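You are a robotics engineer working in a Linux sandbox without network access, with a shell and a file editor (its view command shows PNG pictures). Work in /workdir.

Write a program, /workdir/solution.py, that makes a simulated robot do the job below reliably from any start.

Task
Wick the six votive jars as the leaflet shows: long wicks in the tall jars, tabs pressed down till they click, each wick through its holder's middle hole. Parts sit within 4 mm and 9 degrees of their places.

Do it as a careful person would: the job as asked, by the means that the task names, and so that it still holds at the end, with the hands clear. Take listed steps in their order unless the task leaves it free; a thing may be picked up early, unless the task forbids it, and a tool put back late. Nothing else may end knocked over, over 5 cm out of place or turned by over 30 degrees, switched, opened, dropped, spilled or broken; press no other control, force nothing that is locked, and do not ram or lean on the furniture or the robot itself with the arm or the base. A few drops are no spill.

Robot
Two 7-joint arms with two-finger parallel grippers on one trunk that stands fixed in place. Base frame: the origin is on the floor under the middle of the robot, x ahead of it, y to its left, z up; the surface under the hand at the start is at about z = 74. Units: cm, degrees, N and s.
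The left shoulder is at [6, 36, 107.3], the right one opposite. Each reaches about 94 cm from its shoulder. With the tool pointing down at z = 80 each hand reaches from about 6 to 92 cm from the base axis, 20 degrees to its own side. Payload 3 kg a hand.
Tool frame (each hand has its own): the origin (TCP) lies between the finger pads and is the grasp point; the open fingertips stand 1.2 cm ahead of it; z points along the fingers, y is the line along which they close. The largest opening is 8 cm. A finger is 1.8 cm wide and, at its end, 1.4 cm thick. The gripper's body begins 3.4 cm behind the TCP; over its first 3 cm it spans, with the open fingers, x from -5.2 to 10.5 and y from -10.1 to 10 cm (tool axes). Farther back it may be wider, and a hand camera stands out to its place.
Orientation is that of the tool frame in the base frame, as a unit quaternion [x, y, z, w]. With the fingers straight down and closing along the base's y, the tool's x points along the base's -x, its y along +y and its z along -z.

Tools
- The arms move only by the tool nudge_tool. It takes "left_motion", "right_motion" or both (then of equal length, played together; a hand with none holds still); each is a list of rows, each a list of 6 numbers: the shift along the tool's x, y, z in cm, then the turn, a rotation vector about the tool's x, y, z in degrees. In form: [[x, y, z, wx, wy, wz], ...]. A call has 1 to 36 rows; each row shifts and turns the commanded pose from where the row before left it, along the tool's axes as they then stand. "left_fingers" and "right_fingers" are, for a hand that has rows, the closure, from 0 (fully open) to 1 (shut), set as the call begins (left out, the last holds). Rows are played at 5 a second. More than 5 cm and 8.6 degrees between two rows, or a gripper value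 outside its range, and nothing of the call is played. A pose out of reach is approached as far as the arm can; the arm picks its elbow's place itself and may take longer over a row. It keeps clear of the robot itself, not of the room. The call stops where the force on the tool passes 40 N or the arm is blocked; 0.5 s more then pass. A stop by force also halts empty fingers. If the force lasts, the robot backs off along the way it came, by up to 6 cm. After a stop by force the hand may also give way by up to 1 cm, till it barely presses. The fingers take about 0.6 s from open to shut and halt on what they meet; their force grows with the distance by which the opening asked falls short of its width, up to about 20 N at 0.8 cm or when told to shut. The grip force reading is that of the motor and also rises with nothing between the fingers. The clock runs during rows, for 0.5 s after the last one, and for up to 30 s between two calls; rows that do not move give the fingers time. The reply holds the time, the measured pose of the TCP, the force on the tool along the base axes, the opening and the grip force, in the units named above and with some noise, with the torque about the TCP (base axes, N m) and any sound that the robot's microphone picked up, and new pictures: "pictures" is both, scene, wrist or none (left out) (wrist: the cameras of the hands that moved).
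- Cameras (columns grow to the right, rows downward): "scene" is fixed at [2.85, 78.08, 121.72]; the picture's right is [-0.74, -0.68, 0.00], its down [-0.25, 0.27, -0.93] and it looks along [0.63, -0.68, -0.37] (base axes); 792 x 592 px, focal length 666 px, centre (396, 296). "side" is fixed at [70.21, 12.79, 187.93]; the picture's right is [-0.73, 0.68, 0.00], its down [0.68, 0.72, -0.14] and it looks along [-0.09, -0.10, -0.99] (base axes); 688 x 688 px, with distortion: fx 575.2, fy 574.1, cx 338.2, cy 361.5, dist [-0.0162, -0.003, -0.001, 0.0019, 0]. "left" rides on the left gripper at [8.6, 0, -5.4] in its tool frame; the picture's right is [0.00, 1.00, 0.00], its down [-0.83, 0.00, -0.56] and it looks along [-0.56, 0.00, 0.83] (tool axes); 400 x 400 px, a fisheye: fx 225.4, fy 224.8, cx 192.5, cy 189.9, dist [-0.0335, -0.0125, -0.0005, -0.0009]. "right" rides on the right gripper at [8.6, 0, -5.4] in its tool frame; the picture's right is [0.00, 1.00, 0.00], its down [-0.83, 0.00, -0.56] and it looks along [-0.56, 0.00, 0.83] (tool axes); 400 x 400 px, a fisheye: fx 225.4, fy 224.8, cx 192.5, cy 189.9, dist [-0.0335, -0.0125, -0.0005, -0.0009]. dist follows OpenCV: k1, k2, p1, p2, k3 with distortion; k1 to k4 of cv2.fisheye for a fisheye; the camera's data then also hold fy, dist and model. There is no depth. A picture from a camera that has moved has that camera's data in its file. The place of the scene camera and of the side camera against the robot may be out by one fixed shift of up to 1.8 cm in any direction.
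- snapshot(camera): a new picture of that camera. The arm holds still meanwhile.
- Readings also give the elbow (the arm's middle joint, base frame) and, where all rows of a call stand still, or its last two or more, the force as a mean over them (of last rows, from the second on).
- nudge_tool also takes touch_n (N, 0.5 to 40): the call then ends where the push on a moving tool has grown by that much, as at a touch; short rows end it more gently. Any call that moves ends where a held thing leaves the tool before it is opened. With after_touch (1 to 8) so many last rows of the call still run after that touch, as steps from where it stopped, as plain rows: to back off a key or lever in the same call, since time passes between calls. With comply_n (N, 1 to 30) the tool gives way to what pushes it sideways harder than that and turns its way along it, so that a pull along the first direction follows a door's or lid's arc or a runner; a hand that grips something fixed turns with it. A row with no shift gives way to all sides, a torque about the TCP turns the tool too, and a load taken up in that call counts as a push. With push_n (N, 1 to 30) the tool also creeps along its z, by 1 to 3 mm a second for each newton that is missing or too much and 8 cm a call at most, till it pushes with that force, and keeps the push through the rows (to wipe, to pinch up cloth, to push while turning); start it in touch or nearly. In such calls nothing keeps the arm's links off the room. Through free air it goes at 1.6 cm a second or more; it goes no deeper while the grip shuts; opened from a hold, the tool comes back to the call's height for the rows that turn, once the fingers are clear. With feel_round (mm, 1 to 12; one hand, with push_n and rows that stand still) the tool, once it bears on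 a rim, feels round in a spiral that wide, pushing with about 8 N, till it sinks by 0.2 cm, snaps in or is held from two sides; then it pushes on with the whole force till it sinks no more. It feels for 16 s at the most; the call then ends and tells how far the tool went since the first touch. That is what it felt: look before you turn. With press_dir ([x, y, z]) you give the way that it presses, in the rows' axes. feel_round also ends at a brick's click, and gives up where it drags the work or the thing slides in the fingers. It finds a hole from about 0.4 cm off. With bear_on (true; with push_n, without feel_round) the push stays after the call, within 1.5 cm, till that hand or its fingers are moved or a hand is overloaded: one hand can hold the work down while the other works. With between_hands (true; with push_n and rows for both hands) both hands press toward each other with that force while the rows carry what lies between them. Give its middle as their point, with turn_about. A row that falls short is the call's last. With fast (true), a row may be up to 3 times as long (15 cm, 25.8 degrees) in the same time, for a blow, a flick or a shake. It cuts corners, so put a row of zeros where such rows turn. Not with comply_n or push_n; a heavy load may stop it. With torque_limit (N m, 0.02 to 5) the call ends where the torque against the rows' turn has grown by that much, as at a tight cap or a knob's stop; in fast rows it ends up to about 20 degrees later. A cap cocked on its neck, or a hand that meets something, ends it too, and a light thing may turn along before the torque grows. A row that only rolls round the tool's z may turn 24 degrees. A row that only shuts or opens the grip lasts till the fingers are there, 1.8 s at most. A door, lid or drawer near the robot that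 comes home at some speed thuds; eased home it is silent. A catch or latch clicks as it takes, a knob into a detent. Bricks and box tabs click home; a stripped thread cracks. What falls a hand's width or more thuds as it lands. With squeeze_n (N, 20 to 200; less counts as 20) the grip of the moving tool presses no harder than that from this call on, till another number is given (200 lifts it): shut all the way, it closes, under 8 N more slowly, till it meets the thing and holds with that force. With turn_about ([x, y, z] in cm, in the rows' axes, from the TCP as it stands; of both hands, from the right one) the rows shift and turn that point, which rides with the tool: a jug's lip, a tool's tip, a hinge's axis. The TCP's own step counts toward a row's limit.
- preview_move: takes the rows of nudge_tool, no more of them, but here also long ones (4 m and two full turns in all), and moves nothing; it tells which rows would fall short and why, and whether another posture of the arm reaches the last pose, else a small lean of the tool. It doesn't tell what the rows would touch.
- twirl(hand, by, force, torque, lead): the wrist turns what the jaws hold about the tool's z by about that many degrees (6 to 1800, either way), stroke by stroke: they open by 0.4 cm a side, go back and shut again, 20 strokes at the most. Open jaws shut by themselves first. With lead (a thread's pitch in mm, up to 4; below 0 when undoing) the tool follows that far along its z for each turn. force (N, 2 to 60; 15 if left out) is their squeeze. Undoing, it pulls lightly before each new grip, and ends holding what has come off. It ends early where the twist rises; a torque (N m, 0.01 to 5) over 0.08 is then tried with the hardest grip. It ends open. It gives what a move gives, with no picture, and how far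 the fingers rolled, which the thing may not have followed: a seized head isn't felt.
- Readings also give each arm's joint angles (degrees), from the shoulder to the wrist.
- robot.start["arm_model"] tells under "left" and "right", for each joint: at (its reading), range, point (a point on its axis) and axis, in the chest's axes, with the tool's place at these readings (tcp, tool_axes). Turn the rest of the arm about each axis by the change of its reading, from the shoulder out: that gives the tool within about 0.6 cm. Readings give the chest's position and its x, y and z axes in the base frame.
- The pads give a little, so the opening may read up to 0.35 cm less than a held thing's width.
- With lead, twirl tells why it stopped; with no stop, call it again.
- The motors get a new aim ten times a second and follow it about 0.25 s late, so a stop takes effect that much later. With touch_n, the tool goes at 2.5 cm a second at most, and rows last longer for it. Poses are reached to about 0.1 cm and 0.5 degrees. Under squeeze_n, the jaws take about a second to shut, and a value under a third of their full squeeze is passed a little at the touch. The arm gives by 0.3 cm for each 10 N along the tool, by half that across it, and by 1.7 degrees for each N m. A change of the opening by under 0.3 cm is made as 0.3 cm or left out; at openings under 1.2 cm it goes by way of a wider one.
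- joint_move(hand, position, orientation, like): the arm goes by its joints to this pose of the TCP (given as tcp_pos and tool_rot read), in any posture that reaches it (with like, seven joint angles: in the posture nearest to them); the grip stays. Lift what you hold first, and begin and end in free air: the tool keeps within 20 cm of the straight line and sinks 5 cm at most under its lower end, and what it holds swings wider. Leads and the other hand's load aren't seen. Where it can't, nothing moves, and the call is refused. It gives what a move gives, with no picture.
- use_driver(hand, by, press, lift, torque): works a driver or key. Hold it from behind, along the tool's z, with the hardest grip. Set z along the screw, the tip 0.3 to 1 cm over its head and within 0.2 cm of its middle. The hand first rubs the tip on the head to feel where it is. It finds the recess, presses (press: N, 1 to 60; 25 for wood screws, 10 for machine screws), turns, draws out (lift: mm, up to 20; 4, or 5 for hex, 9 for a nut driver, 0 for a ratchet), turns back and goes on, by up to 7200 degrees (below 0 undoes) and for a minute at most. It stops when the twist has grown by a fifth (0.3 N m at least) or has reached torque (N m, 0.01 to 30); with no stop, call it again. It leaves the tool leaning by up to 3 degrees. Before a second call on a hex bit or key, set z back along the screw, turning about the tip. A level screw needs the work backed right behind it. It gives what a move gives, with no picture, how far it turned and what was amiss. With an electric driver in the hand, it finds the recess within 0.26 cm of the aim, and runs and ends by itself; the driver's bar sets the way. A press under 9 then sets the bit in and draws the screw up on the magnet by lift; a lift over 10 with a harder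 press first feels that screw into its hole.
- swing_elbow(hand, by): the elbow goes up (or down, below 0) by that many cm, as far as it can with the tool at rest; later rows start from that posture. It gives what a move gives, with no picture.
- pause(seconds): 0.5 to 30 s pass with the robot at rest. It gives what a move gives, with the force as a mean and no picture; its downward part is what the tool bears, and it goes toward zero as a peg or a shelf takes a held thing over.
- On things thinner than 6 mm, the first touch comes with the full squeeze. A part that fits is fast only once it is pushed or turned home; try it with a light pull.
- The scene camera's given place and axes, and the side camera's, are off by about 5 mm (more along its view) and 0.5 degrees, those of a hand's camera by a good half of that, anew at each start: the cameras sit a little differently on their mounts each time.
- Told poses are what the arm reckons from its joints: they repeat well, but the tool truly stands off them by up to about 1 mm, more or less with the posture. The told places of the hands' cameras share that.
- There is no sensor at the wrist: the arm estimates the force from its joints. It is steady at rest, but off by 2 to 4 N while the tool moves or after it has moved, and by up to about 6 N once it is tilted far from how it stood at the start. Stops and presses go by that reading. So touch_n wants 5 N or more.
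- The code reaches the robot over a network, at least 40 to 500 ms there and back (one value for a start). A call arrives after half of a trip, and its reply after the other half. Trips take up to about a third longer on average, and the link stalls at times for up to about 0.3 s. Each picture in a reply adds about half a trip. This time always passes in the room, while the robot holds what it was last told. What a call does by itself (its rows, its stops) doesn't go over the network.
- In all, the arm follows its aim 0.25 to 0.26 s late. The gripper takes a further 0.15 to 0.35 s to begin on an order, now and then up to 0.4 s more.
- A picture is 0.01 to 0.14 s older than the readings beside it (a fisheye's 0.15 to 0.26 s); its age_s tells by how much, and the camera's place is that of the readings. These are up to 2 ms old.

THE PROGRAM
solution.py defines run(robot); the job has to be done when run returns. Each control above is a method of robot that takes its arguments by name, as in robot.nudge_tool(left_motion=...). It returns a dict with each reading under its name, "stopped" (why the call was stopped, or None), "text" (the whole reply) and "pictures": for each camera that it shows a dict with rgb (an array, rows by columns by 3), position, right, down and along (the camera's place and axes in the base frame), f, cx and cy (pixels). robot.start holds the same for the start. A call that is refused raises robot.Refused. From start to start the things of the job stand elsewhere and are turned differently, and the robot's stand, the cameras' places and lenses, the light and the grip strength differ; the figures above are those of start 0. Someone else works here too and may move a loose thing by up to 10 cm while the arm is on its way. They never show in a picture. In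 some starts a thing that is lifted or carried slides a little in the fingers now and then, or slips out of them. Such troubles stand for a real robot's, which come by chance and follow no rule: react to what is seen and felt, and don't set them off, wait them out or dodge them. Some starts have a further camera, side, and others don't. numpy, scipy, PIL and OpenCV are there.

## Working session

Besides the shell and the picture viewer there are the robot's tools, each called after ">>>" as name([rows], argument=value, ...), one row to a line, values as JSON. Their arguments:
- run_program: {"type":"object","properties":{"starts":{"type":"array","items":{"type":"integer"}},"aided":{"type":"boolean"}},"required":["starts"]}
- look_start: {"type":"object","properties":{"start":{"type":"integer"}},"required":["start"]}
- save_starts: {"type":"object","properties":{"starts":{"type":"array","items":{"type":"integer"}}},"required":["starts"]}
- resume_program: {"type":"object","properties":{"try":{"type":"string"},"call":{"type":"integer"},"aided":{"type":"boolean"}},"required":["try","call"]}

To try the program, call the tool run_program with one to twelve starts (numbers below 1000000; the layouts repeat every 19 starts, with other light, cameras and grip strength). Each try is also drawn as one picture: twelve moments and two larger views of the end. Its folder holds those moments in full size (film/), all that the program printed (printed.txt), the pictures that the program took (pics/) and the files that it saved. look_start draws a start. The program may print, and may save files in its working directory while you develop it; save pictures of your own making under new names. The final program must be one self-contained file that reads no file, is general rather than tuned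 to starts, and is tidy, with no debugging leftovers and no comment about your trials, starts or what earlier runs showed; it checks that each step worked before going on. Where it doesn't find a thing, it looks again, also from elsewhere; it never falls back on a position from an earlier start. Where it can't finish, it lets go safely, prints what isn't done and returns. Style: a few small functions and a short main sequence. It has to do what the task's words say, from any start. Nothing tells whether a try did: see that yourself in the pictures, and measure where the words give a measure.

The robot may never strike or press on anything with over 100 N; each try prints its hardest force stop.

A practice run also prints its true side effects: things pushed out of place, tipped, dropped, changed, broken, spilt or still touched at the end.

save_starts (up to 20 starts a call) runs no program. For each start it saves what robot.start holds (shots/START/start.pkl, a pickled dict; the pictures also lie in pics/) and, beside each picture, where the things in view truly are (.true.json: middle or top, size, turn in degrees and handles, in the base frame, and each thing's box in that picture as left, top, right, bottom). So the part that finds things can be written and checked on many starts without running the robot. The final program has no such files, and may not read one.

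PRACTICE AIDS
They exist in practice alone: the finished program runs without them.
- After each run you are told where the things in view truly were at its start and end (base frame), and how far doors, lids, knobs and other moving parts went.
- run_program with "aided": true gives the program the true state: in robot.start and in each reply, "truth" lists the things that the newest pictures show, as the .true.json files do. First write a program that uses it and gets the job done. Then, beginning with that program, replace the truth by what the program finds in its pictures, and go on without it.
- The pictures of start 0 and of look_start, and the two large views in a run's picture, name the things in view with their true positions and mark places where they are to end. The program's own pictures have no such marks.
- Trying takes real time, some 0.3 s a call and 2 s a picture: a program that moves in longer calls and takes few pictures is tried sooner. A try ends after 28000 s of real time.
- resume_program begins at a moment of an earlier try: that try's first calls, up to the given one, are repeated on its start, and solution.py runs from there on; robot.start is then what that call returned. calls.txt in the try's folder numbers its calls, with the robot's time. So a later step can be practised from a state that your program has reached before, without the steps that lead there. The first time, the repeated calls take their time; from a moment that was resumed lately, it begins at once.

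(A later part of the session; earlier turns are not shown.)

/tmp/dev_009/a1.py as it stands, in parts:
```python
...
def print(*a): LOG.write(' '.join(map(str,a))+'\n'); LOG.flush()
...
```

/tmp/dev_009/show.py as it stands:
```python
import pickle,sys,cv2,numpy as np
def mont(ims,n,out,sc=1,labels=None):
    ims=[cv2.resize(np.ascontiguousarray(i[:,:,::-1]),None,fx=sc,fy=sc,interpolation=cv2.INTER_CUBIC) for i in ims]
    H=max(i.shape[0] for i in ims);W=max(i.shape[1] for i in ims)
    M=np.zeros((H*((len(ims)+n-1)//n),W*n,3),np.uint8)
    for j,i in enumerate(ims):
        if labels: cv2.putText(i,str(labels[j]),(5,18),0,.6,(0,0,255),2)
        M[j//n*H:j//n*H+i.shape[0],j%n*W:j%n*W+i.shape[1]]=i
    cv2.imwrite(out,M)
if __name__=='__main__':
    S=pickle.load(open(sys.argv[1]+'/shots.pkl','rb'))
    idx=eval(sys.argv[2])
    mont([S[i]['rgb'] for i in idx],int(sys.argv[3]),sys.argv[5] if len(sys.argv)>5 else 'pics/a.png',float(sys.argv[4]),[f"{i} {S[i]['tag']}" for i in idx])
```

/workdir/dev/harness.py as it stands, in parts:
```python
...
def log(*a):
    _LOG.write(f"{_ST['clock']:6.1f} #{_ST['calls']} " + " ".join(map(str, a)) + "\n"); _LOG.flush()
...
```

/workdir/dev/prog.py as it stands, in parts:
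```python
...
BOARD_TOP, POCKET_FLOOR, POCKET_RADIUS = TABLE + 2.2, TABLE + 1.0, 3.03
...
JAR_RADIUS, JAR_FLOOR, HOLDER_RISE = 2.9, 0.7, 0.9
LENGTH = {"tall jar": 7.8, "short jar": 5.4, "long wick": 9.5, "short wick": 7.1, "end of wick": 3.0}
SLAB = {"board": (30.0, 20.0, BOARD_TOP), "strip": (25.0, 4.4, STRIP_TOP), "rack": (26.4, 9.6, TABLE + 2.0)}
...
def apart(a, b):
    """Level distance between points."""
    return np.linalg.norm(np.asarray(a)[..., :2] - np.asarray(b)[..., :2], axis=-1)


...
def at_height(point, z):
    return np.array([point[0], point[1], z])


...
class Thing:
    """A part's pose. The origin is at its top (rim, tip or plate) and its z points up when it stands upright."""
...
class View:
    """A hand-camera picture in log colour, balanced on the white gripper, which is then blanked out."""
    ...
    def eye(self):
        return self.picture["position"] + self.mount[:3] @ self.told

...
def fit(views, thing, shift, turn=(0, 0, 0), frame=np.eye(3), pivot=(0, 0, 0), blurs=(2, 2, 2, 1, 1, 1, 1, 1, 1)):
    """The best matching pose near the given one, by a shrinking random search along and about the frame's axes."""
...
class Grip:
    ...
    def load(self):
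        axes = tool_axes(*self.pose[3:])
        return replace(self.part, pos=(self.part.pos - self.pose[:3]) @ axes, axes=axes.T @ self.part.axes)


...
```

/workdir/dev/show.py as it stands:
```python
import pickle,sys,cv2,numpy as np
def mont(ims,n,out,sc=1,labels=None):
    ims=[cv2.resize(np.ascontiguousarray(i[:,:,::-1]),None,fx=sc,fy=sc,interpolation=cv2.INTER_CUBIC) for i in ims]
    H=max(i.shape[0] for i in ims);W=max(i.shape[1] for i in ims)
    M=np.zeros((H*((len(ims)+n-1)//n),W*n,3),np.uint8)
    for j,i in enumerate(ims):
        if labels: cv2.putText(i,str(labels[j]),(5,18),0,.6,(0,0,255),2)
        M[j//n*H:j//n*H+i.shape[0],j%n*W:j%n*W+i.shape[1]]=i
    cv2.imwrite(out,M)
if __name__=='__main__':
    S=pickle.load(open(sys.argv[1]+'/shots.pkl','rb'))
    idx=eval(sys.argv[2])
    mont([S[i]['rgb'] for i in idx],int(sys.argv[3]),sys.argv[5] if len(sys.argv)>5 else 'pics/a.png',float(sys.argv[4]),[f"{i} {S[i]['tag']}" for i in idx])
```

```bash
cd /workdir/dev; cat p3.py
```

```text
# ---------------------------------------------------------------- looking round

SURVEY = [[(68, 15, 0), (76, 35, -90), (68, 62, -90), (68, 52, 0), (52, 62, 0), (48, 30, 0), (68, -20, 0), (52, -20, 0)],
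          [(50, -8, -60), (70, -10, 90), (72, 25, 70), (70, 58, 60), (45, 60, -60), (45, 20, 60)]]


def find_jars(views, scene):
    """The upright jars on the table, at most three of a kind, each as the view that shows it best has it."""
    places = FIELD[scene.top]
    places = places[scene.distance(places + (TABLE + 1) * UP, scene.fixed["table"]) > 2]
    jars = []
    for view, kind in product(views, ("tall jar", "short jar")):
        pos = places[apart(places, view.eye) < 38] + (TABLE + LENGTH[kind]) * UP
        found = scores([view], kind, pos, np.broadcast_to(np.eye(3), (len(pos), 3, 3)), 2)
        jars += [fit([view], Thing(kind, pos[index], np.eye(3)), (0.3, 0.3, 0))
                 for index in peaks(pos, found, 5, 0.12)[:4]]
    kept = []
    for jar in sorted(jars, key=lambda jar: -jar.score):
        if sum(other.kind == jar.kind for other in kept) < 3 and all(apart(jar.pos, other.pos) > 5 for other in kept):
            kept.append(jar)
    return [jar for jar in kept if jar.score > 0.3]


def find_board(views):
    wood = materials(views, BOARD_TOP)["wood"]
    return find_slab(views, "board", wood, ~wood)


def map_table(scene, views):
    """Finds the board, the strip, the rack, the leaflet and the jars; tells whether all are there."""
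    seen, board = materials(views, BOARD_TOP), find_board(views)
    strip = board and find_slab(views, "strip", seen["wood"] & ~covered(board, 1), seen["table"])
    rack = find_slab(views, "rack", 0.5 * seen["grey"] + seen["dark"], seen["table"])
    if not (board and strip and rack):
        return False
    scene.fixed.update(board=board, strip=strip, rack=rack, leaflet=find_leaflet(views))
    scene.top = materials(views, TABLE)["top"]
    scene.loose = find_jars(views, scene)
    return len(scene.loose) == 6


def survey(arms, scene):
    """Looks the table over from high up."""
    views = []
    for places in SURVEY:
        for x, y, yaw in places:
            with suppress(Setback):
                views.append(arms[0 if y > 0 else 1].look_from(np.array([x, y, 104, yaw, -20]), 8))
        if map_table(scene, views):
            break
    if "board" not in scene.fixed:
        raise Unfinished("the board, the wick strip and the holder rack weren't all found")
    strip, rack = scene.fixed["strip"], scene.fixed["rack"]
    scene.loose += [holder_in_slot(rack, slot) for slot in RACK_SLOTS]
    scene.loose += [Thing("long wick", at_height(hole, STRIP_FLOOR + LENGTH["long wick"]), np.eye(3))
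                    for hole in strip.point(STRIP_HOLES)]


def calibrate_camera(arm, rack):
    """Looks at the holders from all round, near and far; gives the views."""
    slot = min(rack.point(RACK_SLOTS[1:5]), key=lambda slot: apart(slot, arm.shoulder))
    views = []
    for turns in ((-90, 0, 90), (45, -45), (70, 20, -20, -70)):
        views += arm.look_at(slot, turns, 0, 16) + arm.look_at(slot, turns[-1:], -25, 26)
        if views and calibrate(views, rack):
            return views
    raise Unfinished(f"the {arm.name} hand's camera doesn't see the holders clearly")


def take_stock(arms, scene):
    """Sets the hand cameras right, and with them measures the rack, the wicks and the board closely."""
    left, right = arms
    scene.fixed["rack"] = rack = fit(calibrate_camera(right, scene.fixed["rack"]), scene.fixed["rack"], *CLOSELY)
    for turns, reach in (((-40, 40), 24), ((70, 0, -70), 21)):
        views = right.look_at(scene.fixed["strip"].pos + 4 * UP, turns, 0, reach)
        scene.fixed["strip"] = strip = fit(views, scene.fixed["strip"], *CLOSELY)
        wicks = find_wicks(views, strip)
        if sorted(wick.kind for wick in wicks) == 3 * ["long wick"] + 3 * ["short wick"]:
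            break
    scene.loose = ([part for part in scene.loose if family(part.kind) == "jar"] + wicks
                   + [holder_in_slot(rack, slot) for slot in RACK_SLOTS])
    calibrate_camera(left, rack)
    measure_board(left)
    scene.stations = stations_of(scene.fixed["board"])


def measure_board(arm):
    """Measures the board anew, also if it has been shifted; gives the views."""
    old = arm.scene.fixed["board"]
    views = arm.look_at(old.pos, (-45, 45), -25, 25)
    board = confirm(views, old) or find_board(views + arm.look_at(old.pos, (0,), -30, 36))
    if board:
        arm.scene.move_board(replace(board, axes=turned(old.yaw + wrap(board.yaw - old.yaw, 180))))
    return views


# ---------------------------------------------------------------- searching for a lost part

def resting_ways(kind):
    """Sets of axes for the ways in which a part may rest on a flat surface."""
    if kind == "holder":
        return [turned(np.arange(0, 180, 12.0), 0), turned(np.arange(0, 180, 12.0), 180)]
    return [np.eye(3)[None], turned(np.arange(0, 360, 12.0), 90 if family(kind) == "jar" else 86)]


def sweep(views, scene, kind, perches):
    """The resting poses for a part that all the views, or any one of them, suggest most strongly."""
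    guesses = []
    for attitudes in resting_ways(kind):
        pos = np.vstack([perches + resting(kind, np.zeros(3), axes, 0).pos for axes in attitudes])
        axes = np.repeat(attitudes, len(perches), axis=0)
        each = [scores([view], kind, pos, axes, 2) for view in views]
        for found in (np.mean(each, axis=0), *each):
            ranked = (Thing(kind, pos[index], axes[index]) for index in np.argsort(-found)[:400])
            fresh = (guess for guess in ranked if not any(alike(guess, other, 1.2) for other in guesses))
            for guess in islice(filter(scene.is_free, fresh), 4):
                guesses.append(guess)
    return guesses


def locate(views, part):
    """A part's pose in all respects; it rests flat unless the views clearly show otherwise."""
    centre = (middle(part) - part.pos) @ part.axes
    flat = fit(views, part, (0.3, 0.3, 0), (0, 0, 0 if is_round(part) and part.lean < 5 else 4), pivot=centre)
    free = fit(views, flat, (0.3, 0.3, 0.4), (5, 5, 0 if is_round(part) else 2), part.axes, centre, (2,) * 5 + (1,) * 6)
    return free if free.score > flat.score + 0.05 else flat


def turned_over(part):
    flipped = replace(part, axes=part.axes * [1, -1, -1])
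    return flipped.shifted(middle(part) - middle(flipped))


def likeliest(views, scene, guesses):
    parts = [part for part in (locate(views, guess) for guess in guesses) if scene.is_free(part)]
    return [parts[index] for index in peaks([*map(middle, parts)], np.array([part.score for part in parts]), 2, 0)]


def examine(arm, guess):
    """Looks closely at what may be a lost part; gives its pose, or None if it isn't one."""
    views = arm.look_at(middle(guess), (90, 0, -90), -10, 20)
    parts = likeliest(views, arm.scene, [guess, turned_over(guess)]) if views else []
    return parts[0] if parts and parts[0].score > SURELY[family(guess.kind)] else None


def nearest_arm(arms, target):
    return min(arms, key=lambda arm: arm.viewpoint(target, heading(target - arm.shoulder), -20, 28)[0] + arm.parked)


def search(arms, scene, lost):
    """Looks for a part where it was last seen, and then over the whole table."""
    places = FIELD[10::45, 10::45][scene.top[10::45, 10::45]]
    for place in [middle(lost), *sorted(places, key=lambda place: apart(place, lost.pos))]:
        target = at_height(place, BOARD_TOP)
        arm = nearest_arm(arms, target)
        views = arm.look_at(target, (0,), -30, 28) + arm.look_at(target, (-60, 60), 0, 28)
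        guesses = sweep(views, scene, lost.kind, scene.perches(target, 17)) if views else []
        for guess in likeliest(views, scene, guesses)[:2]:
            part = guess.score > 0.7 * SURELY[family(lost.kind)] and examine(arm, guess)
            if part:
                return scene.loose.append(replace(part, stray=True))


# ---------------------------------------------------------------- handling

def pick(grip):
    """Takes a part after a last look at it."""
    arm, scene = grip.arm, grip.arm.scene
    part = confirm([arm.look_from(raised(grip.pose, 5), grip.gap)], grip.part)
    if not part:
        scene.lose(grip.part)
        arm.miss(grip.pose, f"a {grip.part.kind} isn't where it was")
    scene.swap(grip.part, part)
    if apart(part.pos, grip.part.pos) > 1:
        raise Setback(f"a {part.kind} has moved")
    pose = pose_for(grip.load, part, arm.aim[3] + wrap(part.yaw - grip.part.yaw))
    arm.settle(raised(pose, 2.5))
    if arm.lower(pose[2], 7) < 0.4:
        arm.set_gap(0)
        if 0.6 * grip.width - 0.03 < arm.gap < grip.width + 0.35:
            scene.loose.remove(part)
            off_middle = arm.into_tool(part).point(grip.spot)[1]
            arm.load, arm.grip = arm.into_tool(part).shifted(-off_middle * EY), replace(grip, width=arm.gap)
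            return
        arm.set_gap(grip.gap)
    scene.lose(part)
    arm.miss(grip.pose, f"the fingers didn't get hold of a {part.kind}")


def check_load(arm, view):
    """Measures the held part in the fingers, where it may have slid."""
    held = arm.held()
    if family(held.kind) == "wick":
        tab = Thing("tab", held.point([0, 0, -LENGTH[held.kind]]), held.axes)
        seen = fit([view], tab, (0.1, 0.4, 0), frame=view.axes.T)
        if seen.score > CLEARLY["tab"] and np.linalg.norm(seen.pos - tab.pos) > 0.2:
            arm.load = arm.into_tool(held.shifted(seen.pos - tab.pos))
    else:
        same = fit([view], held, (0.03, 0.03, 0.03), blurs=(1, 1))
        slid = fit([view], held, (0.3, 0.05, 0.3), (0, 3, 0), frame=arm.axes, pivot=arm.grip.spot)
        if slid.score > max(same.score + 0.12, CLEARLY[family(held.kind)]):
            arm.load = arm.into_tool(slid)


def release(arm, part):
    """Lets go, rises clear and notes where the part is seen then."""
    scene, arm.load = arm.scene, None
    arm.set_gap(arm.grip.width + HANDLING[family(part.kind)].release)
    scene.loose.append(part)
    seen = confirm([arm.look_from(raised(arm.aim, 5))], part)
    if not seen:
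        scene.lose(part)
        raise Setback(f"a {part.kind} isn't where it was let go")
    scene.swap(part, replace(seen, stray=True))


def set_down(arm, rest, yaw):
    """Puts the held part on a free spot of the table."""
    check_load(arm, arm.look_from(raised(pose_for(arm.load, rest, yaw), 2)))
    pose = pose_for(arm.load, rest, arm.aim[3])
    arm.settle(raised(pose, 1))
    arm.lower(pose[2], 5, 0.5, 0.3)
    release(arm, rest)


def seat_jar(arm, station, yaw):
    """Lowers the held jar into its pocket, whose sloping edge guides it the last bit."""
    scene = arm.scene
    for _ in range(2):
        view = arm.look_from(raised(pose_for(arm.load, station.goal("jar", scene.fixed["board"]), yaw), 3))
        check_load(arm, view)
        board = confirm([view], scene.fixed["board"])
        if not board:
            raise Setback("the board isn't where it was")
        scene.move_board(board)
        pose = pose_for(arm.load, station.goal("jar", board), arm.aim[3])
        arm.settle(raised(pose, 1.9))
        if arm.lower(pose[2], 6, 0.6) < 1.1:
            return release(arm, station.goal("jar", board))
    raise Setback("a jar didn't go into its pocket")


def press_wick(arm, station, yaw):
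    """Presses the held wick's tab into the middle of the jar's floor until it clicks."""
    board = arm.scene.fixed["board"]
    height = LENGTH[station.kinds["jar"]] + 1
    view = arm.look_from(raised(pose_for(arm.load, station.goal("wick", board), yaw), height))
    check_load(arm, view)
    station.parts["jar"] = confirm([view], station.parts["jar"], 0.1) or station.parts["jar"]
    goal = station.goal("wick", board)
    pose, arm.heard = pose_for(arm.load, goal, arm.aim[3]), ""
    for offset in (0, 0.4, -0.4, 0.8, -0.8):
        arm.settle(moved(pose, offset * level(pose[3]) + 1.2 * UP))
        arm.lower(pose[2], 10, 1, 0.3)
        if "snap" not in arm.heard:
            arm.push_down(22)
        if "snap" in arm.heard:
            arm.load, station.parts["wick"] = None, goal
            arm.set_gap(HANDLING["wick"].release)
            return
        arm.move(raised(arm.aim, 1))
    raise Setback("a wick's tab didn't click")


def thread_holder(arm, station, yaw):
    """Sights the wick from two sides, and lowers the held holder over it onto the jar's rim."""
    board = arm.scene.fixed["board"]
    for offset in (0, 0.25, -0.25):
        above = raised(pose_for(arm.load, station.goal("holder", board), yaw), 5)
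        sides = arm.unwound([moved(above, side * level(yaw + 90)) for side in (3.5, -3.5, 7, -7, 0)])
        views = [arm.look_from(side) for side in sides[arm.stretch(sides) < max(REACH, arm.stretch(sides)[-1] + 0.1)][:2]]
        check_load(arm, views[-1])
        station.parts["wick"] = confirm(views, station.parts["wick"], 0.1) or station.parts["wick"]
        goal = station.goal("holder", board)
        pose = moved(pose_for(arm.load, goal, arm.aim[3]), offset * level(yaw))
        arm.settle(raised(pose, 3.6))
        if arm.lower(pose[2], 5, 0.5, 0.4) < 0.6:
            return release(arm, goal)
    raise Setback("a holder didn't go over its wick")


FITTING = {"jar": seat_jar, "wick": press_wick, "holder": thread_holder}


# ---------------------------------------------------------------- choosing the next move

def rests(scene, part):
    """Poses on free spots that may bring a part nearer to standing upright within reach, the most useful first."""
    spots, yaws = scene.free_spots(part), (0, 45, 90, 135, 180, 225, 270, 315)
    if is_round(part):
        attitudes = [[np.eye(3)], turned(np.array(yaws), 90 if family(part.kind) == "jar" else 86)]
    else:
        attitudes = [turned(np.array(yaws), lean) for lean in (0, 70, 180)]
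    for some in attitudes[:1 if part.lean < 45 else None]:
        yield from (resting(part.kind, spot, axes, TABLE) for spot in spots for axes in some)


def leads_on(arms, part, rest, goal):
    """Whether a part that is put down at a rest can be brought further from there."""
    scene, upright = arms[0].scene, rest.lean < 5
    scene.swap(part, rest)
    options = transfers(grips(arms, rest, upright), goal if upright else resting(rest.kind, middle(rest), np.eye(3), TABLE))
    scene.swap(rest, part)
    return options and (options[0][0] < EASY or not upright)


def halfway_moves(arms, scene, part, goal):
    choices = grips(arms, part)
    for rest in rests(scene, part) if choices else ():
        for _, grip, pose in transfers(choices, rest)[:1]:
            if rest.lean < part.lean - 6 or leads_on(arms, part, rest, goal):
                yield grip, pose, rest


def direct_moves(arms, parts, goal):
    """(cost, grip, pose) for fitting each part; strays go first, then near jars and what lies on an arm's own side."""
    for arm in arms:
        near = goal.pos if family(goal.kind) == "jar" else goal.pos + [-60, 100 * arm.side, 0]
        for rank, part in enumerate(sorted(parts, key=lambda part: (not part.stray, apart(part.pos, near)))):
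            for cost, grip, pose in transfers(grips([arm], part, True), goal)[:1]:
                yield cost + 0.4 * rank + 0.3 * arm.side - 3 * part.stray, grip, pose


def moves(arms, scene, goal):
    """(grip, tool pose, pose of the part) for the ways to get on: right a fallen part, fit one, or pass one on."""
    parts = sorted((part for part in scene.loose if part.kind == goal.kind), key=lambda part: not part.stray)
    standing = [part for part in parts if part.lean < 6]
    for part in parts:
        if part not in standing:
            yield from halfway_moves(arms, scene, part, goal)
    direct = sorted(direct_moves(arms, standing, goal), key=lambda option: option[0])
    yield from ((grip, pose, goal) for cost, grip, pose in direct if cost < EASY)
    for part in standing:
        yield from halfway_moves(arms, scene, part, goal)
    yield from ((grip, pose, goal) for _, grip, pose in direct)


def put_aside(arm):
    """Sets down a part that couldn't be fitted."""
    grip = replace(arm.grip, part=arm.held(), pose=arm.aim)
    for rest in rests(arm.scene, grip.part):
        for _, _, pose in transfers([grip], rest):
            return set_down(arm, rest, pose[3])
    raise Unfinished(f"there is no room to put down a {grip.part.kind}")


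# ---------------------------------------------------------------- the job

def in_place(part, goal):
    turn = 0 if is_round(part) else abs(wrap(part.yaw - goal.yaw, 180))
    return part.kind == goal.kind and np.linalg.norm(part.pos - goal.pos) < 0.45 and max(part.lean, turn) < 6


def note_progress(scene, station, step):
    """Counts a loose jar or holder that is seen in its place as fitted; a wick counts only by its click."""
    goal = station.goal(step, scene.fixed["board"])
    for part in scene.loose:
        if step != "wick" and in_place(part, goal):
            scene.loose.remove(part)
            station.parts[step] = part
            break
    return step in station.parts


def recover(arms, scene):
    """After a setback: frees the hands, and finds again what is lost."""
    for arm in arms:
        if arm.load:
            put_aside(arm)
            measure_board(arms[0])
    while scene.missing:
        search(arms, scene, scene.missing.pop())


def supply(arms, scene, station, step):
    """Fits one part, whatever setbacks there are on the way."""
    for _ in range(12):
        try:
            recover(arms, scene)
            if note_progress(scene, station, step):
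                return
            goal = station.goal(step, scene.fixed["board"])
            grip, pose, rest = next(moves(arms, scene, goal), [None] * 3)
            if not grip:
                break
            grip.arm.check_reach(grip.pose, pose)
            pick(grip)
            if rest is goal:
                FITTING[step](grip.arm, station, pose[3])
            else:
                set_down(grip.arm, rest, pose[3])
        except Setback as setback:
            note(setback)
            scene.setbacks += 1
            if scene.setbacks > MOST_SETBACKS:
                raise Unfinished("too much has gone wrong") from None


def note(setback):
    print("Setback:", setback)


def inspect(arms, scene):
    """Looks the board over, and takes back each holder that isn't seen in its place."""
    views = measure_board(arms[0])
    for station in scene.stations:
        if "holder" in station.parts:
            holder = confirm(views, station.parts["holder"], 0.1)
            if not (holder and in_place(holder, station.goal("holder", scene.fixed["board"]))):
                scene.missing.append(station.parts.pop("holder"))


def assemble(arms, scene):
    """Goes through the leaflet's steps, and once more for whatever is left."""
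    for _ in range(2):
        for done, step in enumerate(FITTING):
            for station in scene.stations:
                if len(station.parts) == done:
                    supply(arms, scene, station, step)
        inspect(arms, scene)
        if all("holder" in station.parts for station in scene.stations):
            return


def withdraw(arms):
    """Sets down what is still held, and takes the hands away."""
    for arm in sorted(arms, key=lambda arm: arm.parked):
        with suppress(Setback, Unfinished):
            if arm.load:
                put_aside(arm)
        with suppress(Setback):
            arm.park()


def run(robot):
    scene = Scene()
    arms = left, right = Arm(robot, "left", scene), Arm(robot, "right", scene)
    left.other, right.other = right, left
    try:
        survey(arms, scene)
        take_stock(arms, scene)
        assemble(arms, scene)
    except (Setback, Unfinished) as trouble:
        print("Stopped:", trouble)
    withdraw(arms)
    left_over = [kind for station in scene.stations for step, kind in station.kinds.items() if step not in station.parts]
    print("All six jars are wicked." if scene.stations and not left_over else f"Not fitted: {left_over or 'any part'}")
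```

```bash
cd /workdir/dev; cat harness.py; cat mk.sh; cat rep.sh; cat ed.py; cat data.py; ls /workdir/runs | tail -30
```

```text
# ================= development harness (not part of the final program)
import pickle as _pk, sys as _sys, time as _time, traceback as _tb
np.set_printoptions(precision=2, suppress=True, linewidth=220)
_LOG = open("log.txt", "w"); _SH = []; _ST = {"truth": None, "clock": 0, "calls": 0, "t0": _time.time()}
def log(*a):
    _LOG.write(f"{_ST['clock']:6.1f} #{_ST['calls']} " + " ".join(map(str, a)) + "\n"); _LOG.flush()
def _name(kind):
    return {"tall jar": "tall", "short jar": "short votive", "long wick": "long", "short wick": "short wick", "holder": "holder", "board": "board"}.get(kind, "?")
def _true(part):
    T = [t for t in _ST["truth"] or [] if _name(part.kind) in t["name"]]
    return min(T, key=lambda t: np.linalg.norm(np.array(t["centre"]) - _mid(part))) if T else None
def _mid(p):
    return p.point([0, 0, -1.1]) if p.kind == "board" else middle(p)
def D(p):
    if p is None: return "None"
    s = f"<{p.kind} {_mid(p)} y{p.yaw:.0f} l{p.lean:.0f} s{p.score:.2f}"
    t = _true(p)
    if t:
        s += f" | err {_mid(p) - t['centre']}"
        if not is_round(p): s += f" dy{wrap(p.yaw - t['yaw'], 180):.0f}"
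        if t["tilt"] or p.lean > 1: s += f" tilt{t['tilt']}"
    return s + ">"
class _Proxy:
    def __init__(s, robot):
        s.r, s.start, s.Refused = robot, robot.start, robot.Refused
        _ST["truth"] = robot.start.get("truth")
    def __getattr__(s, name):
        f = getattr(s.r, name)
        def call(**k):
            _ST["calls"] += 1
            if _ST["calls"] > OPT.get("calls", 900) or _time.time() - _ST["t0"] > OPT.get("wall", 2100): raise KeyboardInterrupt("cap")
            m = [n for n in ("left", "right") if n + "_motion" in k]
            if name == "nudge_tool" and _ST.get("drop") is not None and "touch_n" not in k and any(any(r) for r in k[m[0] + "_motion"]):
                rows = k[m[0] + "_motion"]
                if len(rows) > _ST["drop"]:
                    n = _ST["drop"]; _ST["drop"] = None; log("   DROP")
                    if n: f(**{m[0] + "_motion": rows[:n]})
                    w = _ST["reply"][m[0] + "_gripper_width"]
                    f(**{m[0] + "_motion": [[0] * 3 + list(_RNG.normal(0, 2, 3))] + [[0] * 6] * 3, m[0] + "_fingers": max(0, 1 - (w + 1.6) / 8)})
                    r = f(**{m[0] + "_motion": [[0, 0, -1, 0, 0, 0]] * 2 + [[0] * 6] * 3})
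                    r = f(**{m[0] + "_motion": [[0] * 6] * 4, m[0] + "_fingers": 1})
                    r["stopped"] = "the held thing left the tool"; _ST["reply"] = r
                    if r.get("truth"): _ST["truth"] = r["truth"]
                    return r
                _ST["drop"] -= len(rows)
            r = f(**k)
            if name == "preview_move":
                if "fall short" in r["text"]: log("   preview short", r["text"][:400].replace("\n", " | "))
                return r
            _ST["clock"] = r.get("clock", _ST["clock"]); _ST["reply"] = r
            if r.get("truth"):
                if _ST["truth"] and len(r["truth"]) != 16: log("   truth has", len(r["truth"]))
                _ST["truth"] = r["truth"]
            ex = [l for l in r["text"].split("\n") if not l.startswith(("left", "right", "chest", "clock", "stopped in row", "truth", "stops so far"))]
            if "out of reach" in r["text"]: ex += [l for l in r["text"].split("\n") if "out of reach" in l]
            if ex or (r["stopped"] and "as much as was asked" not in r["stopped"]): log("   !!", [e[:200] for e in ex], (r["stopped"] or "")[:90])
            return r
        return call
_RNG = np.random.default_rng(int(_time.time() * 1e6) % 2 ** 31)
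def _arm_drop(g):
    kind = family(g.part.kind); share = OPT.get("drops", {}).get(kind, 0)
    if not g.part.stray and g.part.lean < 6 and _RNG.random() < share and _ST.setdefault("drops", 0) < OPT.get("most", 6):
        _ST["drop"] = int(_RNG.integers(2, 9)); _ST["drops"] += 1
def _wrap(owner, name, before=None, after=None):
    get = (lambda: globals()[name]) if owner is None else (lambda: getattr(owner, name))
    f = get()
    def g(*a, **k):
        if before: before(*a, **k)
        r = f(*a, **k)
        if after: after(r, *a, **k)
        return r
    if owner is None: globals()[name] = g
    else: setattr(owner, name, g)
    for key, v in list(FITTING.items()):
        if v is f: FITTING[key] = g
def _caller():
    return "/".join(f.name for f in _tb.extract_stack()[:-3] if f.name not in ("g", "run", "<module>", "supply", "<listcomp>", "call") and "solution" in f.filename)
def _shot(v, arm, *a):
    d = dict(v.picture); d.update(tag=_caller(), cam=arm.name, mount=arm.mount.copy(), gap=arm.gap, call=_ST["calls"], aim=arm.aim.copy(), scene=_ST.get("scene"),
                                  read={a: b for a, b in _ST["reply"].items() if a not in ("pictures", "text")})
    _SH.append(d); log("   shot", len(_SH) - 1, arm.name, arm.aim, d["tag"])
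_wrap(Arm, "look_from", after=_shot)
_wrap(None, "confirm", after=lambda r, v, t, *a: log("   confirm", D(t), "->", D(r)))
_wrap(None, "calibrate", after=lambda r, v, rack: log("calibrate", r, len(v), v[0].mount[:3], np.degrees(v[0].mount[3:])))
_wrap(None, "map_table", after=lambda r, sc, v: log("map", r, *("\n      " + D(t) for t in sc.things()[1:] if t.kind in LENGTH or t.kind == "board")))
_wrap(None, "take_stock", after=lambda r, arms, sc: log("stock", *("\n      " + D(t) for t in sc.things()[1:] if t.kind in LENGTH or t.kind in ("board", "holder"))))
_wrap(None, "pick", before=lambda g: log("PICK", g.arm.name, D(g.part), g.spot, g.pose, "gap", round(g.gap, 2), "cost", round(g.cost, 1)),
      after=lambda r, g: (log("   got", round(g.arm.gap, 2), D(g.arm.held())), _arm_drop(g)))
_wrap(None, "check_load", before=lambda a, v: _ST.update(b=D(a.held())), after=lambda r, a, v: log("   load", _ST["b"], "->", D(a.held())))
_wrap(None, "search", before=lambda a, sc, p: (_ST.update(n=len(sc.loose), scene=_dump(sc, p)), log("SEARCH", p.kind, middle(p), [(t["centre"], t["yaw"], t["tilt"]) for t in _ST["truth"] or [] if _name(p.kind) in t["name"] and np.linalg.norm(t["centre"] - middle(p)) < 25])),
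      after=lambda r, a, sc, p: (_ST.update(scene=None), log("SEARCHED", D(sc.loose[-1]) if len(sc.loose) > _ST["n"] else "nothing")))
def _dump(sc, lost):
    t = lambda p: (p.kind, p.pos, p.axes)
    return dict(fixed={k: t(v) for k, v in sc.fixed.items()}, parts=[t(p) for p in sc.things()[len(sc.fixed):]], top=sc.top, lost=t(lost), id=_ST["calls"])
_wrap(None, "likeliest", after=lambda r, *a: log("   likeliest", *("\n        " + D(p) for p in r[:3])))
_wrap(None, "set_down", before=lambda a, g, y: log("SETDOWN", D(g), round(y)))
_wrap(Arm, "lower", after=lambda r, a, h, *x: log("   lower left", round(a.pos[2] - h, 2), np.array(a.reply[a.name + "_wrist_force"]), D(a.held()) if a.load else ""))
_wrap(Arm, "push_down", after=lambda r, a, *x, **k: log("   pushed", x, k, a.pos, a.heard))
for _n in ("seat_jar", "press_wick", "thread_holder"):
    _wrap(None, _n, before=lambda a, st, y: _ST.update(drop=_ST.get("drop")), after=lambda r, a, st, *x, _n=_n: (_ST.update(drop=None), log("DONE", _n)))
_wrap(None, "measure_board", after=lambda r, a: log("board", D(a.scene.fixed["board"])))
def note(s): log("SETBACK", s); print("SB", str(s)[:28])
def verdict():
    T = _ST["truth"]
    if not T: return
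    b = [t for t in T if "board" in t["name"]][0]; B = Thing("board", np.array(b["centre"]), turned(b["yaw"])); bad = []
    P = B.point(POCKETS)
    for t in T:
        c = np.array(t["centre"]); off = apart(P, c).min(); n = t["name"]
        ok = "board" in n or (off < 0.4 and t["tilt"] < 4 and (
            abs(c[2] - 78.9) < .15 if "tall" in n else abs(c[2] - 77.7) < .15 if "short votive" in n else abs(c[2] - 80.5) < .06 if "long" in n
            else min(abs(c[2] - 82.5), abs(c[2] - 80.1)) < .15 and abs(wrap(t["yaw"] - b["yaw"] - 90, 180)) < 6))
        if not ok: bad.append((n, t["centre"], round(off, 2), t["yaw"], t["tilt"]))
    log("VERDICT", bad); print("VERDICT", len(bad), "bad; calls", _ST["calls"], "clock", round(_ST["clock"]))
_run = run
def run(robot):
    try:
        _run(_Proxy(robot))
    except BaseException:
        log(_tb.format_exc()); print("CRASH", _tb.format_exc()[-300:])
    finally:
        verdict(); log("real", round(_time.time() - _ST["t0"]), "cpu", round(_time.process_time()))
        _pk.dump(_SH, open("shots.pkl", "wb"))
#!/bin/bash
# mk.sh final | mk.sh "OPTIONS dict"
cd /workdir
cat dev/p1.py dev/p2.py dev/p3.py > dev/prog.py
if [ "$1" == final ]; then cp dev/prog.py solution.py; else (cat dev/prog.py; echo; echo "OPT = dict($1)"; cat dev/harness.py) > solution.py; fi
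python -c "import ast;ast.parse(open('/workdir/solution.py').read())"
#!/bin/bash
# rep.sh NNN : short report
for r in /workdir/runs/$1_*; do echo "== $(basename $r) $(tail -1 $r/log.txt)"; grep -E "SETBACK|SEARCH|VERDICT|Error|Interrupt|SETDOWN|preview|DROP|!!" $r/log.txt | grep -v "heard: snap" | cut -c1-${3:-210} | head -${2:-10}; done
class F:
    def __init__(s,name): s.n='/workdir/dev/'+name; s.p=open(s.n).read()
    def sub(s,a,b,n=1):
        assert s.p.count(a)==n,(s.p.count(a),a)
        s.p=s.p.replace(a,b); return s
    def span(s,a,b,new):
        i=s.p.index(a); j=s.p.index(b,i) if b else len(s.p); s.p=s.p[:i]+new+s.p[j:]; return s
    def __enter__(s): return s
    def __exit__(s,t,*a):
        if t is None: open(s.n,'w').write(s.p)
import pickle,glob,sys,numpy as np,cv2
sys.path.insert(0,'/workdir/dev')
from show import mont
def load(run): return pickle.load(open(run+'/shots.pkl','rb'))
def tr(d,name): return [t for t in d['read']['truth'] if name in t['name']]
def gap(d): return d['read'][d['cam']+'_gripper_width']
RUNS=sorted(glob.glob('/workdir/runs/00[45]_*'))
def draw(view,pts,im=None,col=(255,0,0),sc=1):
    if im is None: im=cv2.resize(view.picture['rgb'],None,fx=sc,fy=sc,interpolation=cv2.INTER_CUBIC)
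    for p in view.pixels(np.asarray(pts).reshape(-1,3)):
        if np.all(np.abs(p)<2000): cv2.circle(im,tuple(int(round(x)) for x in (p+.5)*sc-.5),1 if sc>2 else 0,col,-1)
    return im
005_start8
005_start9
006_start10
006_start5
007_start0
008_start0
009_start1
009_start10
009_start11
009_start12
009_start2
009_start3
009_start4
009_start5
009_start6
009_start7
009_start8
009_start9
010_start10
010_start12
010_start13
010_start14
010_start15
010_start17
010_start18
010_start3
010_start4
010_start5
010_start7
010_start9
```

```bash
cd /workdir; python - <<'E'
import re,glob,numpy as np
for r in sorted(glob.glob('runs/0{09,10}_*'.replace('{09,10}','[01][90]'))):
    for l in open(r+'/log.txt'):
        if '   load <' in l:
            m=re.findall(r'<(\w+ ?\w*) \[.*?\| err \[(.*?)\]([^>]*)>',l)
            if len(m)==2 and m[0][0].strip()!='short wick':
                a,b=[np.array(x[1].split(),float) for x in m]
                if np.linalg.norm(a)>0.3 or np.linalg.norm(b-a)>0.05: print(r[5:],l[:11],m[0][0],a,m[0][2],'->',b,m[1][2])
E
```

```text
009_start3  345.6 #178 long wick [0.3  0.21 0.  ]  -> [ 0.2   0.11 -0.2 ] 
009_start4  485.7 #230 long wick [0.3  0.23 0.18]  -> [ 0.22  0.13 -0.08] 
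009_start8  409.5 #171 short jar [ 0.14 -0.08 -0.01]  tilt6 -> [-0.08 -0.02  0.03]  tilt6
009_start8 2104.2 #828 long wick [0.13 0.05 0.01]  tilt3 -> [-0.24  0.04 -0.23]  tilt3
009_start8 2174.2 #879 long wick [ 0.29  0.23 -0.04]  tilt5 -> [-0.26 -0.11 -0.48]  tilt5
009_start8 2433.8 #108 long wick [ 0.15  0.02 -0.13]  tilt2 -> [-0.06  0.01 -0.28]  tilt2
009_start8 2498.5 #113 long wick [ 0.09  0.05 -0.11]  tilt3 -> [-0.16 -0.01 -0.28]  tilt3
009_start8 2755.9 #133 long wick [ 0.54  0.21 -0.1 ]  tilt9 -> [-0.41 -0.03 -0.76]  tilt9
009_start8 2819.1 #138 long wick [ 0.65  0.16 -0.17]  tilt10 -> [-0.36 -0.12 -0.89]  tilt10
009_start8 2882.8 #143 long wick [ 0.43  0.1  -0.13]  tilt6 -> [-0.22 -0.03 -0.58]  tilt6
009_start8 2946.0 #148 long wick [ 0.09  0.06 -0.06]  tilt2 -> [-0.09  0.04 -0.18]  tilt2
009_start8 3008.5 #153 long wick [ 0.12  0.07 -0.1 ]  tilt3 -> [-0.22  0.06 -0.33]  tilt3
009_start8 3072.0 #158 long wick [ 0.38  0.1  -0.11]  tilt6 -> [-0.21 -0.   -0.51]  tilt6
009_start8 3135.0 #163 long wick [ 0.2   0.14 -0.1 ]  tilt5 -> [-0.26  0.04 -0.41]  tilt5
009_start8 3197.2 #168 long wick [ 0.43  0.18 -0.13]  tilt8 -> [-0.4   0.01 -0.7 ]  tilt8
009_start8 3323.4 #178 long wick [ 0.18  0.05 -0.11]  tilt3 -> [-0.08  0.02 -0.29]  tilt3
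009_start8 3448.3 #188 long wick [ 0.1   0.02 -0.13]  tilt3 -> [-0.16  0.06 -0.29]  tilt3
009_start8 3510.2 #193 long wick [ 0.18  0.11 -0.06]  tilt5 -> [-0.24  0.02 -0.35]  tilt5
009_start8 3572.8 #198 long wick [ 0.22  0.08 -0.04]  tilt4 -> [-0.11  0.09 -0.26]  tilt4
009_start8 3696.5 #208 long wick [ 0.2   0.08 -0.11]  tilt3 -> [-0.11  0.1  -0.31]  tilt3
009_start8 3758.3 #213 long wick [ 0.29  0.07 -0.14]  tilt6 -> [-0.18  0.   -0.46]  tilt6
009_start8 3819.4 #218 long wick [ 0.74  0.17 -0.14]  tilt12 -> [-0.48 -0.07 -0.98]  tilt12
009_start8 3880.5 #223 long wick [ 0.31  0.11 -0.06]  tilt6 -> [-0.15  0.01 -0.38]  tilt6
009_start8 4126.7 #243 long wick [ 0.44  0.11 -0.14]  tilt8 -> [-0.29 -0.05 -0.64]  tilt8
009_start8 4188.7 #248 long wick [ 0.34  0.05 -0.09]  tilt6 -> [-0.19 -0.02 -0.45]  tilt6
009_start8 4251.2 #253 long wick [ 0.23  0.07 -0.12]  tilt6 -> [-0.28 -0.02 -0.46]  tilt6
009_start9  297.8 #163 long wick [-0.02 -0.01  0.05]  -> [-0.11 -0.2   0.06] 
009_start9  321.2 #180 long wick [ 0.12 -0.03 -0.01]  -> [-0.04 -0.17 -0.09] 
010_start10  369.9 #188 long wick [0.27 0.14 0.05]  -> [0.27 0.14 0.05] 
010_start13  362.0 #176 long wick [ 0.23  0.14 -0.02]  -> [ 0.14  0.04 -0.21] 
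010_start13  410.0 #194 long wick [ 0.07 -0.13 -0.03]  -> [-0.06 -0.18 -0.18] 
010_start15  402.5 #188 long wick [ 0.32 -0.07  0.01]  -> [ 0.22  0.07 -0.18] 
010_start15  825.8 #379 holder [ 0.02 -0.04 -0.09]  dy-0 -> [-0.13 -0.01 -1.  ]  dy-0 tilt0
010_start18  419.1 #207 long wick [-0.16 -0.   -0.05]  -> [ 0.07 -0.09  0.11] 
010_start18  752.7 #386 holder [ 0.03 -0.01  0.03]  dy1 -> [-0.04 -0.48  1.4 ]  dy1 tilt0
010_start18  762.1 #394 holder [-0.1  -0.41  1.35]  dy1 tilt4 -> [-0.24 -0.23  1.38]  dy1 tilt4
010_start18  775.1 #404 holder [-0.28 -0.17  1.42]  dy1 -> [-0.27 -0.12  1.05]  dy1 tilt0
010_start3  354.9 #175 long wick [ 0.27  0.28 -0.01]  -> [ 0.12  0.16 -0.27] 
010_start3  403.5 #194 long wick [ 0.32 -0.13  0.04]  -> [ 0.23 -0.03 -0.12] 
010_start4  390.8 #197 long wick [0.16 0.1  0.2 ]  tilt1 -> [-0.01  0.03  0.09]  tilt1
010_start4  412.7 #212 long wick [ 0.35  0.4  -0.06]  tilt1 -> [ 0.27  0.29 -0.35]  tilt1
```

```bash
cd /workdir; grep -h -i -E "slid|slip" runs/0{09,10}_*/printed.txt | head; ls runs/010_start18; grep -c . runs/010_start18/calls.txt; grep -h "lower left" runs/010_start{3,4,5}/log.txt | grep holder | head -30 | cut -c1-170
```

```text
Setback: a part slipped out of the fingers
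SB a part slipped out of the fi
SB a part slipped out of the fi
calls.txt
film
film.png
log.txt
pics
printed.txt
shots.pkl
solution.py
409
 535.3 #262    lower left 0.06 [ 2.1 -0.1 -0.3] <holder [66.65  9.33 82.51] y171 l0 s0.79 | err [ 0.05 -0.07  0.01] dy0>
 585.7 #285    lower left 0.05 [-0.5 -1.1 -2.4] <holder [68.44 19.23 82.5 ] y171 l0 s0.80 | err [ 0.14 -0.07 -0.  ] dy0>
 616.2 #304    lower left 0.23 [ 0.2 -2.  -1.6] <holder [69.93 29.06 82.68] y171 l0 s0.80 | err [ 0.03 -0.04  0.18] dy0>
 658.3 #325    lower left 0.05 [ 0.6  2.7 -0.7] <holder [56.73 10.89 80.1 ] y171 l0 s0.79 | err [ 0.03 -0.01 -0.  ] dy-0>
 686.3 #344    lower left 0.03 [-0.1  0.3 -0.5] <holder [58.19 20.64 80.08] y171 l0 s0.78 | err [-0.01 -0.06 -0.02] dy0>
 735.3 #366    lower left 0.1 [-1.3 -0.3  0.4] <holder [60.09 30.6  80.15] y171 l0 s0.79 | err [ 0.09 -0.   -0.05] dy0 tilt1>
 526.4 #278    lower left 0.05 [ 0.8  1.2 -0.2] <holder [65.51 -0.28 82.5 ] y162 l0 s0.74 | err [ 0.11  0.02 -0.  ] dy1>
 555.5 #297    lower left 0.05 [ 0.8 -0.3  1.4] <holder [68.93  9.09 82.5 ] y162 l0 s0.73 | err [ 0.03 -0.01  0.  ] dy1>
 604.4 #320    lower left 0.05 [-1.2 -1.5  0.9] <holder [72.1  18.57 82.5 ] y162 l0 s0.75 | err [-0.    0.07 -0.  ] dy-0>
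 645.2 #341    lower left 0.05 [ 2.4 -1.  -0.2] <holder [56.08  2.98 80.1 ] y161 l0 s0.73 | err [-0.02  0.08 -0.  ] dy0>
 673.2 #359    lower left 0.08 [-0.5 -0.4  0.2] <holder [59.33 12.47 80.13] y161 l0 s0.74 | err [0.03 0.07 0.03] dy0 tilt2>
 725.1 #383    lower left 0.26 [-0.2 -0.6  0. ] <holder [62.38 21.77 80.31] y161 l0 s0.73 | err [-0.02  0.07  0.21] dy0>
 486.1 #256    lower left 0.02 [-0.4  0.3 -2.3] <holder [42.93 12.03 82.47] y-103 l0 s0.82 | err [ 0.03  0.03 -0.03] dy0>
 517.2 #274    lower left -0.03 [ 0.1  1.2 -0.8] <holder [52.77  9.76 82.42] y-103 l0 s0.80 | err [-0.03 -0.04 -0.08] dy0>
 547.1 #293    lower left 0.06 [ 0.6  0.  -0.7] <holder [62.45  7.74 82.51] y-103 l0 s0.79 | err [0.05 0.04 0.01] dy-1>
 576.8 #311    lower left 0.01 [ 0.5  0.2 -0.5] <holder [45.16 21.76 80.06] y-103 l0 s0.79 | err [-0.04  0.06 -0.04] dy0>
 607.3 #330    lower left 0.06 [ 0.6  0.2 -0.7] <holder [54.83 19.53 80.11] y-102 l0 s0.79 | err [0.03 0.03 0.01] dy-0>
 660.0 #352    lower left 0.01 [-1.1  0.  -1.4] <holder [64.76 17.41 80.06] y77 l0 s0.75 | err [-0.04 -0.19 -0.04] dy0>
```

```bash
cd /workdir; cat > dev/t_wick.py <<'E'
import sys,glob,re; sys.path.insert(0,'dev')
from data import *
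from prog import *
np.set_printoptions(precision=2,suppress=True)
for r in sorted(glob.glob('runs/010_*')):
    S=load(r); out=[]
    idx=[i for i,d in enumerate(S) if d['tag'].endswith('thread_holder')]
    for i in idx[::2]:
        if i+1 not in idx: continue
        V=[View(d,d['mount'],d['gap']) for d in S[i:i+2]]
        mid=(S[i]['aim']+S[i+1]['aim'])/2
        J=min([t for t in S[i]['read']['truth'] if 'jar' in t['name'] and 'board' not in t['name']],key=lambda t:apart(t['centre'],mid))
        tall='tall' in J['name']; kind='long wick' if tall else 'short wick'
        w=Thing(kind,at_height(J['centre'],POCKET_FLOOR+JAR_FLOOR+LENGTH[kind]),np.eye(3))
        a=fit(V,w,(.1,.1,0)); b=fit(V,replace(w,kind='end of wick'),(.1,.1,0))
        out.append(f"{kind[0]} t{mid[4]:.0f} {a.score:.2f}/{apart(a.pos,w.pos):.2f} e{b.score:.2f}/{apart(b.pos,w.pos):.2f}")
    print(r[9:],' | '.join(out))
E
dev/mk.sh final; python dev/t_wick.py
```

```text
start10 l t-0 0.54/0.06 e0.81/0.10 | l t-0 0.57/0.09 e0.82/0.11 | l t0 0.56/0.09 e0.80/0.07 | s t0 0.45/0.10 e0.62/0.14 | s t-0 0.40/0.08 e0.49/0.10 | s t0 0.43/0.04 e0.49/0.04
start12 l t-0 0.52/0.11 e0.80/0.15 | l t0 0.55/0.06 e0.80/0.07 | l t0 0.55/0.07 e0.78/0.07 | s t-0 0.46/0.12 e0.56/0.13 | s t0 0.48/0.13 e0.62/0.16 | s t0 0.45/0.04 e0.53/0.15
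start13 l t-0 0.54/0.07 e0.80/0.08 | l t0 0.55/0.16 e0.79/0.15 | l t0 0.56/0.15 e0.80/0.15 | s t-0 0.46/0.20 e0.60/0.19 | s t-0 0.52/0.21 e0.63/0.19 | s t10 0.43/0.25 e0.45/0.24
start14 l t0 0.53/0.07 e0.80/0.10 | l t-0 0.54/0.07 e0.78/0.09 | l t0 0.31/0.10 e0.49/0.18 | s t-0 0.42/0.12 e0.47/0.10 | s t0 0.22/0.18 e0.39/0.19 | s t0 0.42/0.04 e0.53/0.02
start15 l t0 0.54/0.20 e0.82/0.15 | l t-0 0.55/0.10 e0.83/0.06 | l t10 0.50/0.08 e0.76/0.14 | s t-0 0.50/0.07 e0.68/0.13 | s t10 0.48/0.05 e0.62/0.13 | s t30 0.42/0.11 e0.58/0.14
start17 l t0 0.58/0.04 e0.85/0.05 | l t10 0.28/0.25 e0.49/0.12 | l t0 0.56/0.11 e0.83/0.11 | s t0 0.52/0.03 e0.70/0.20 | s t0 0.57/0.07 e0.74/0.18 | s t20 0.21/0.13 e0.36/0.18
start18 l t-0 0.52/0.06 e0.76/0.08 | l t0 0.52/0.14 e0.81/0.14 | l t0 0.54/0.13 e0.81/0.13 | s t0 0.46/0.04 e0.60/0.07 | s t-0 0.47/0.09 e0.62/0.10 | s t20 0.39/0.15 e0.55/0.14 | s t22 0.34/0.07 e0.47/0.13 | s t27 0.32/0.10 e0.41/0.13
start3 l t0 0.55/0.09 e0.81/0.06 | l t-0 0.56/0.09 e0.86/0.06 | l t0 0.56/0.08 e0.85/0.02 | s t0 0.51/0.12 e0.69/0.11 | s t-0 0.23/0.21 e0.36/0.13 | s t0 0.55/0.08 e0.71/0.16
start4 l t0 0.54/0.06 e0.84/0.04 | l t-0 0.29/0.16 e0.35/0.13 | l t-0 0.49/0.07 e0.77/0.03 | s t0 0.46/0.09 e0.59/0.16 | s t-0 0.49/0.09 e0.66/0.11 | s t-0 0.52/0.13 e0.66/0.13
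start5 l t-0 0.55/0.03 e0.82/0.02 | l t-0 0.58/0.06 e0.84/0.10 | l t0 0.59/0.03 e0.84/0.06 | s t0 0.54/0.07 e0.66/0.08 | s t0 0.52/0.16 e0.68/0.16 | s t-0 0.45/0.04 e0.49/0.08
start7 l t0 0.47/0.11 e0.79/0.17 | l t-0 0.53/0.05 e0.81/0.13 | l t-0 0.55/0.09 e0.79/0.17 | s t0 0.43/0.05 e0.50/0.05 | s t-0 0.49/0.08 e0.61/0.08 | s t0 0.43/0.05 e0.51/0.14
start9 l t0 0.51/0.04 e0.73/0.04 | l t0 0.23/0.15 e0.29/0.27 | l t-0 0.55/0.12 e0.81/0.10 | s t0 0.28/0.16 e0.29/0.19 | s t0 0.50/0.18 e0.59/0.12 | s t-0 0.45/0.09 e0.60/0.08
```

```bash
cd /workdir; cat > dev/t_wick2.py <<'E'
import sys,glob,re; sys.path.insert(0,'dev')
from data import *
from prog import *
ims=[]
for r,k in (('010_start9',1),('010_start9',3),('010_start3',4),('010_start17',5)):
    S=load('runs/'+r)
    idx=[i for i,d in enumerate(S) if d['tag'].endswith('thread_holder')]
    i=idx[::2][k]
    for d in S[i:i+2]:
        print(r,d['cam'],d['aim'].round(1))
        ims.append(cv2.resize(d['rgb'][100:340,80:320],None,fx=1.6,fy=1.6,interpolation=cv2.INTER_CUBIC))
cv2.imwrite('pics/a.png',np.vstack([np.hstack(ims[:4]),np.hstack(ims[4:])])[...,::-1])
E
python dev/t_wick2.py
```

```text
010_start9 right [5.590e+01 1.740e+01 8.860e+01 1.067e+02 1.000e-01]
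010_start9 right [5.250e+01 1.640e+01 8.860e+01 1.067e+02 1.000e-01]
010_start9 right [4.340e+01 2.430e+01 8.630e+01 1.067e+02 1.000e-01]
010_start9 right [5.010e+01 2.630e+01 8.650e+01 1.067e+02 1.000e-01]
010_start3 right [57.7 17.3 86.2 -8.8 -0. ]
010_start3 right [57.2 13.8 86.2 -8.8 -0. ]
010_start17 right [54.  24.  86.6 -0.8 20. ]
010_start17 right [53.9 20.5 86.6 -0.8 20. ]
```

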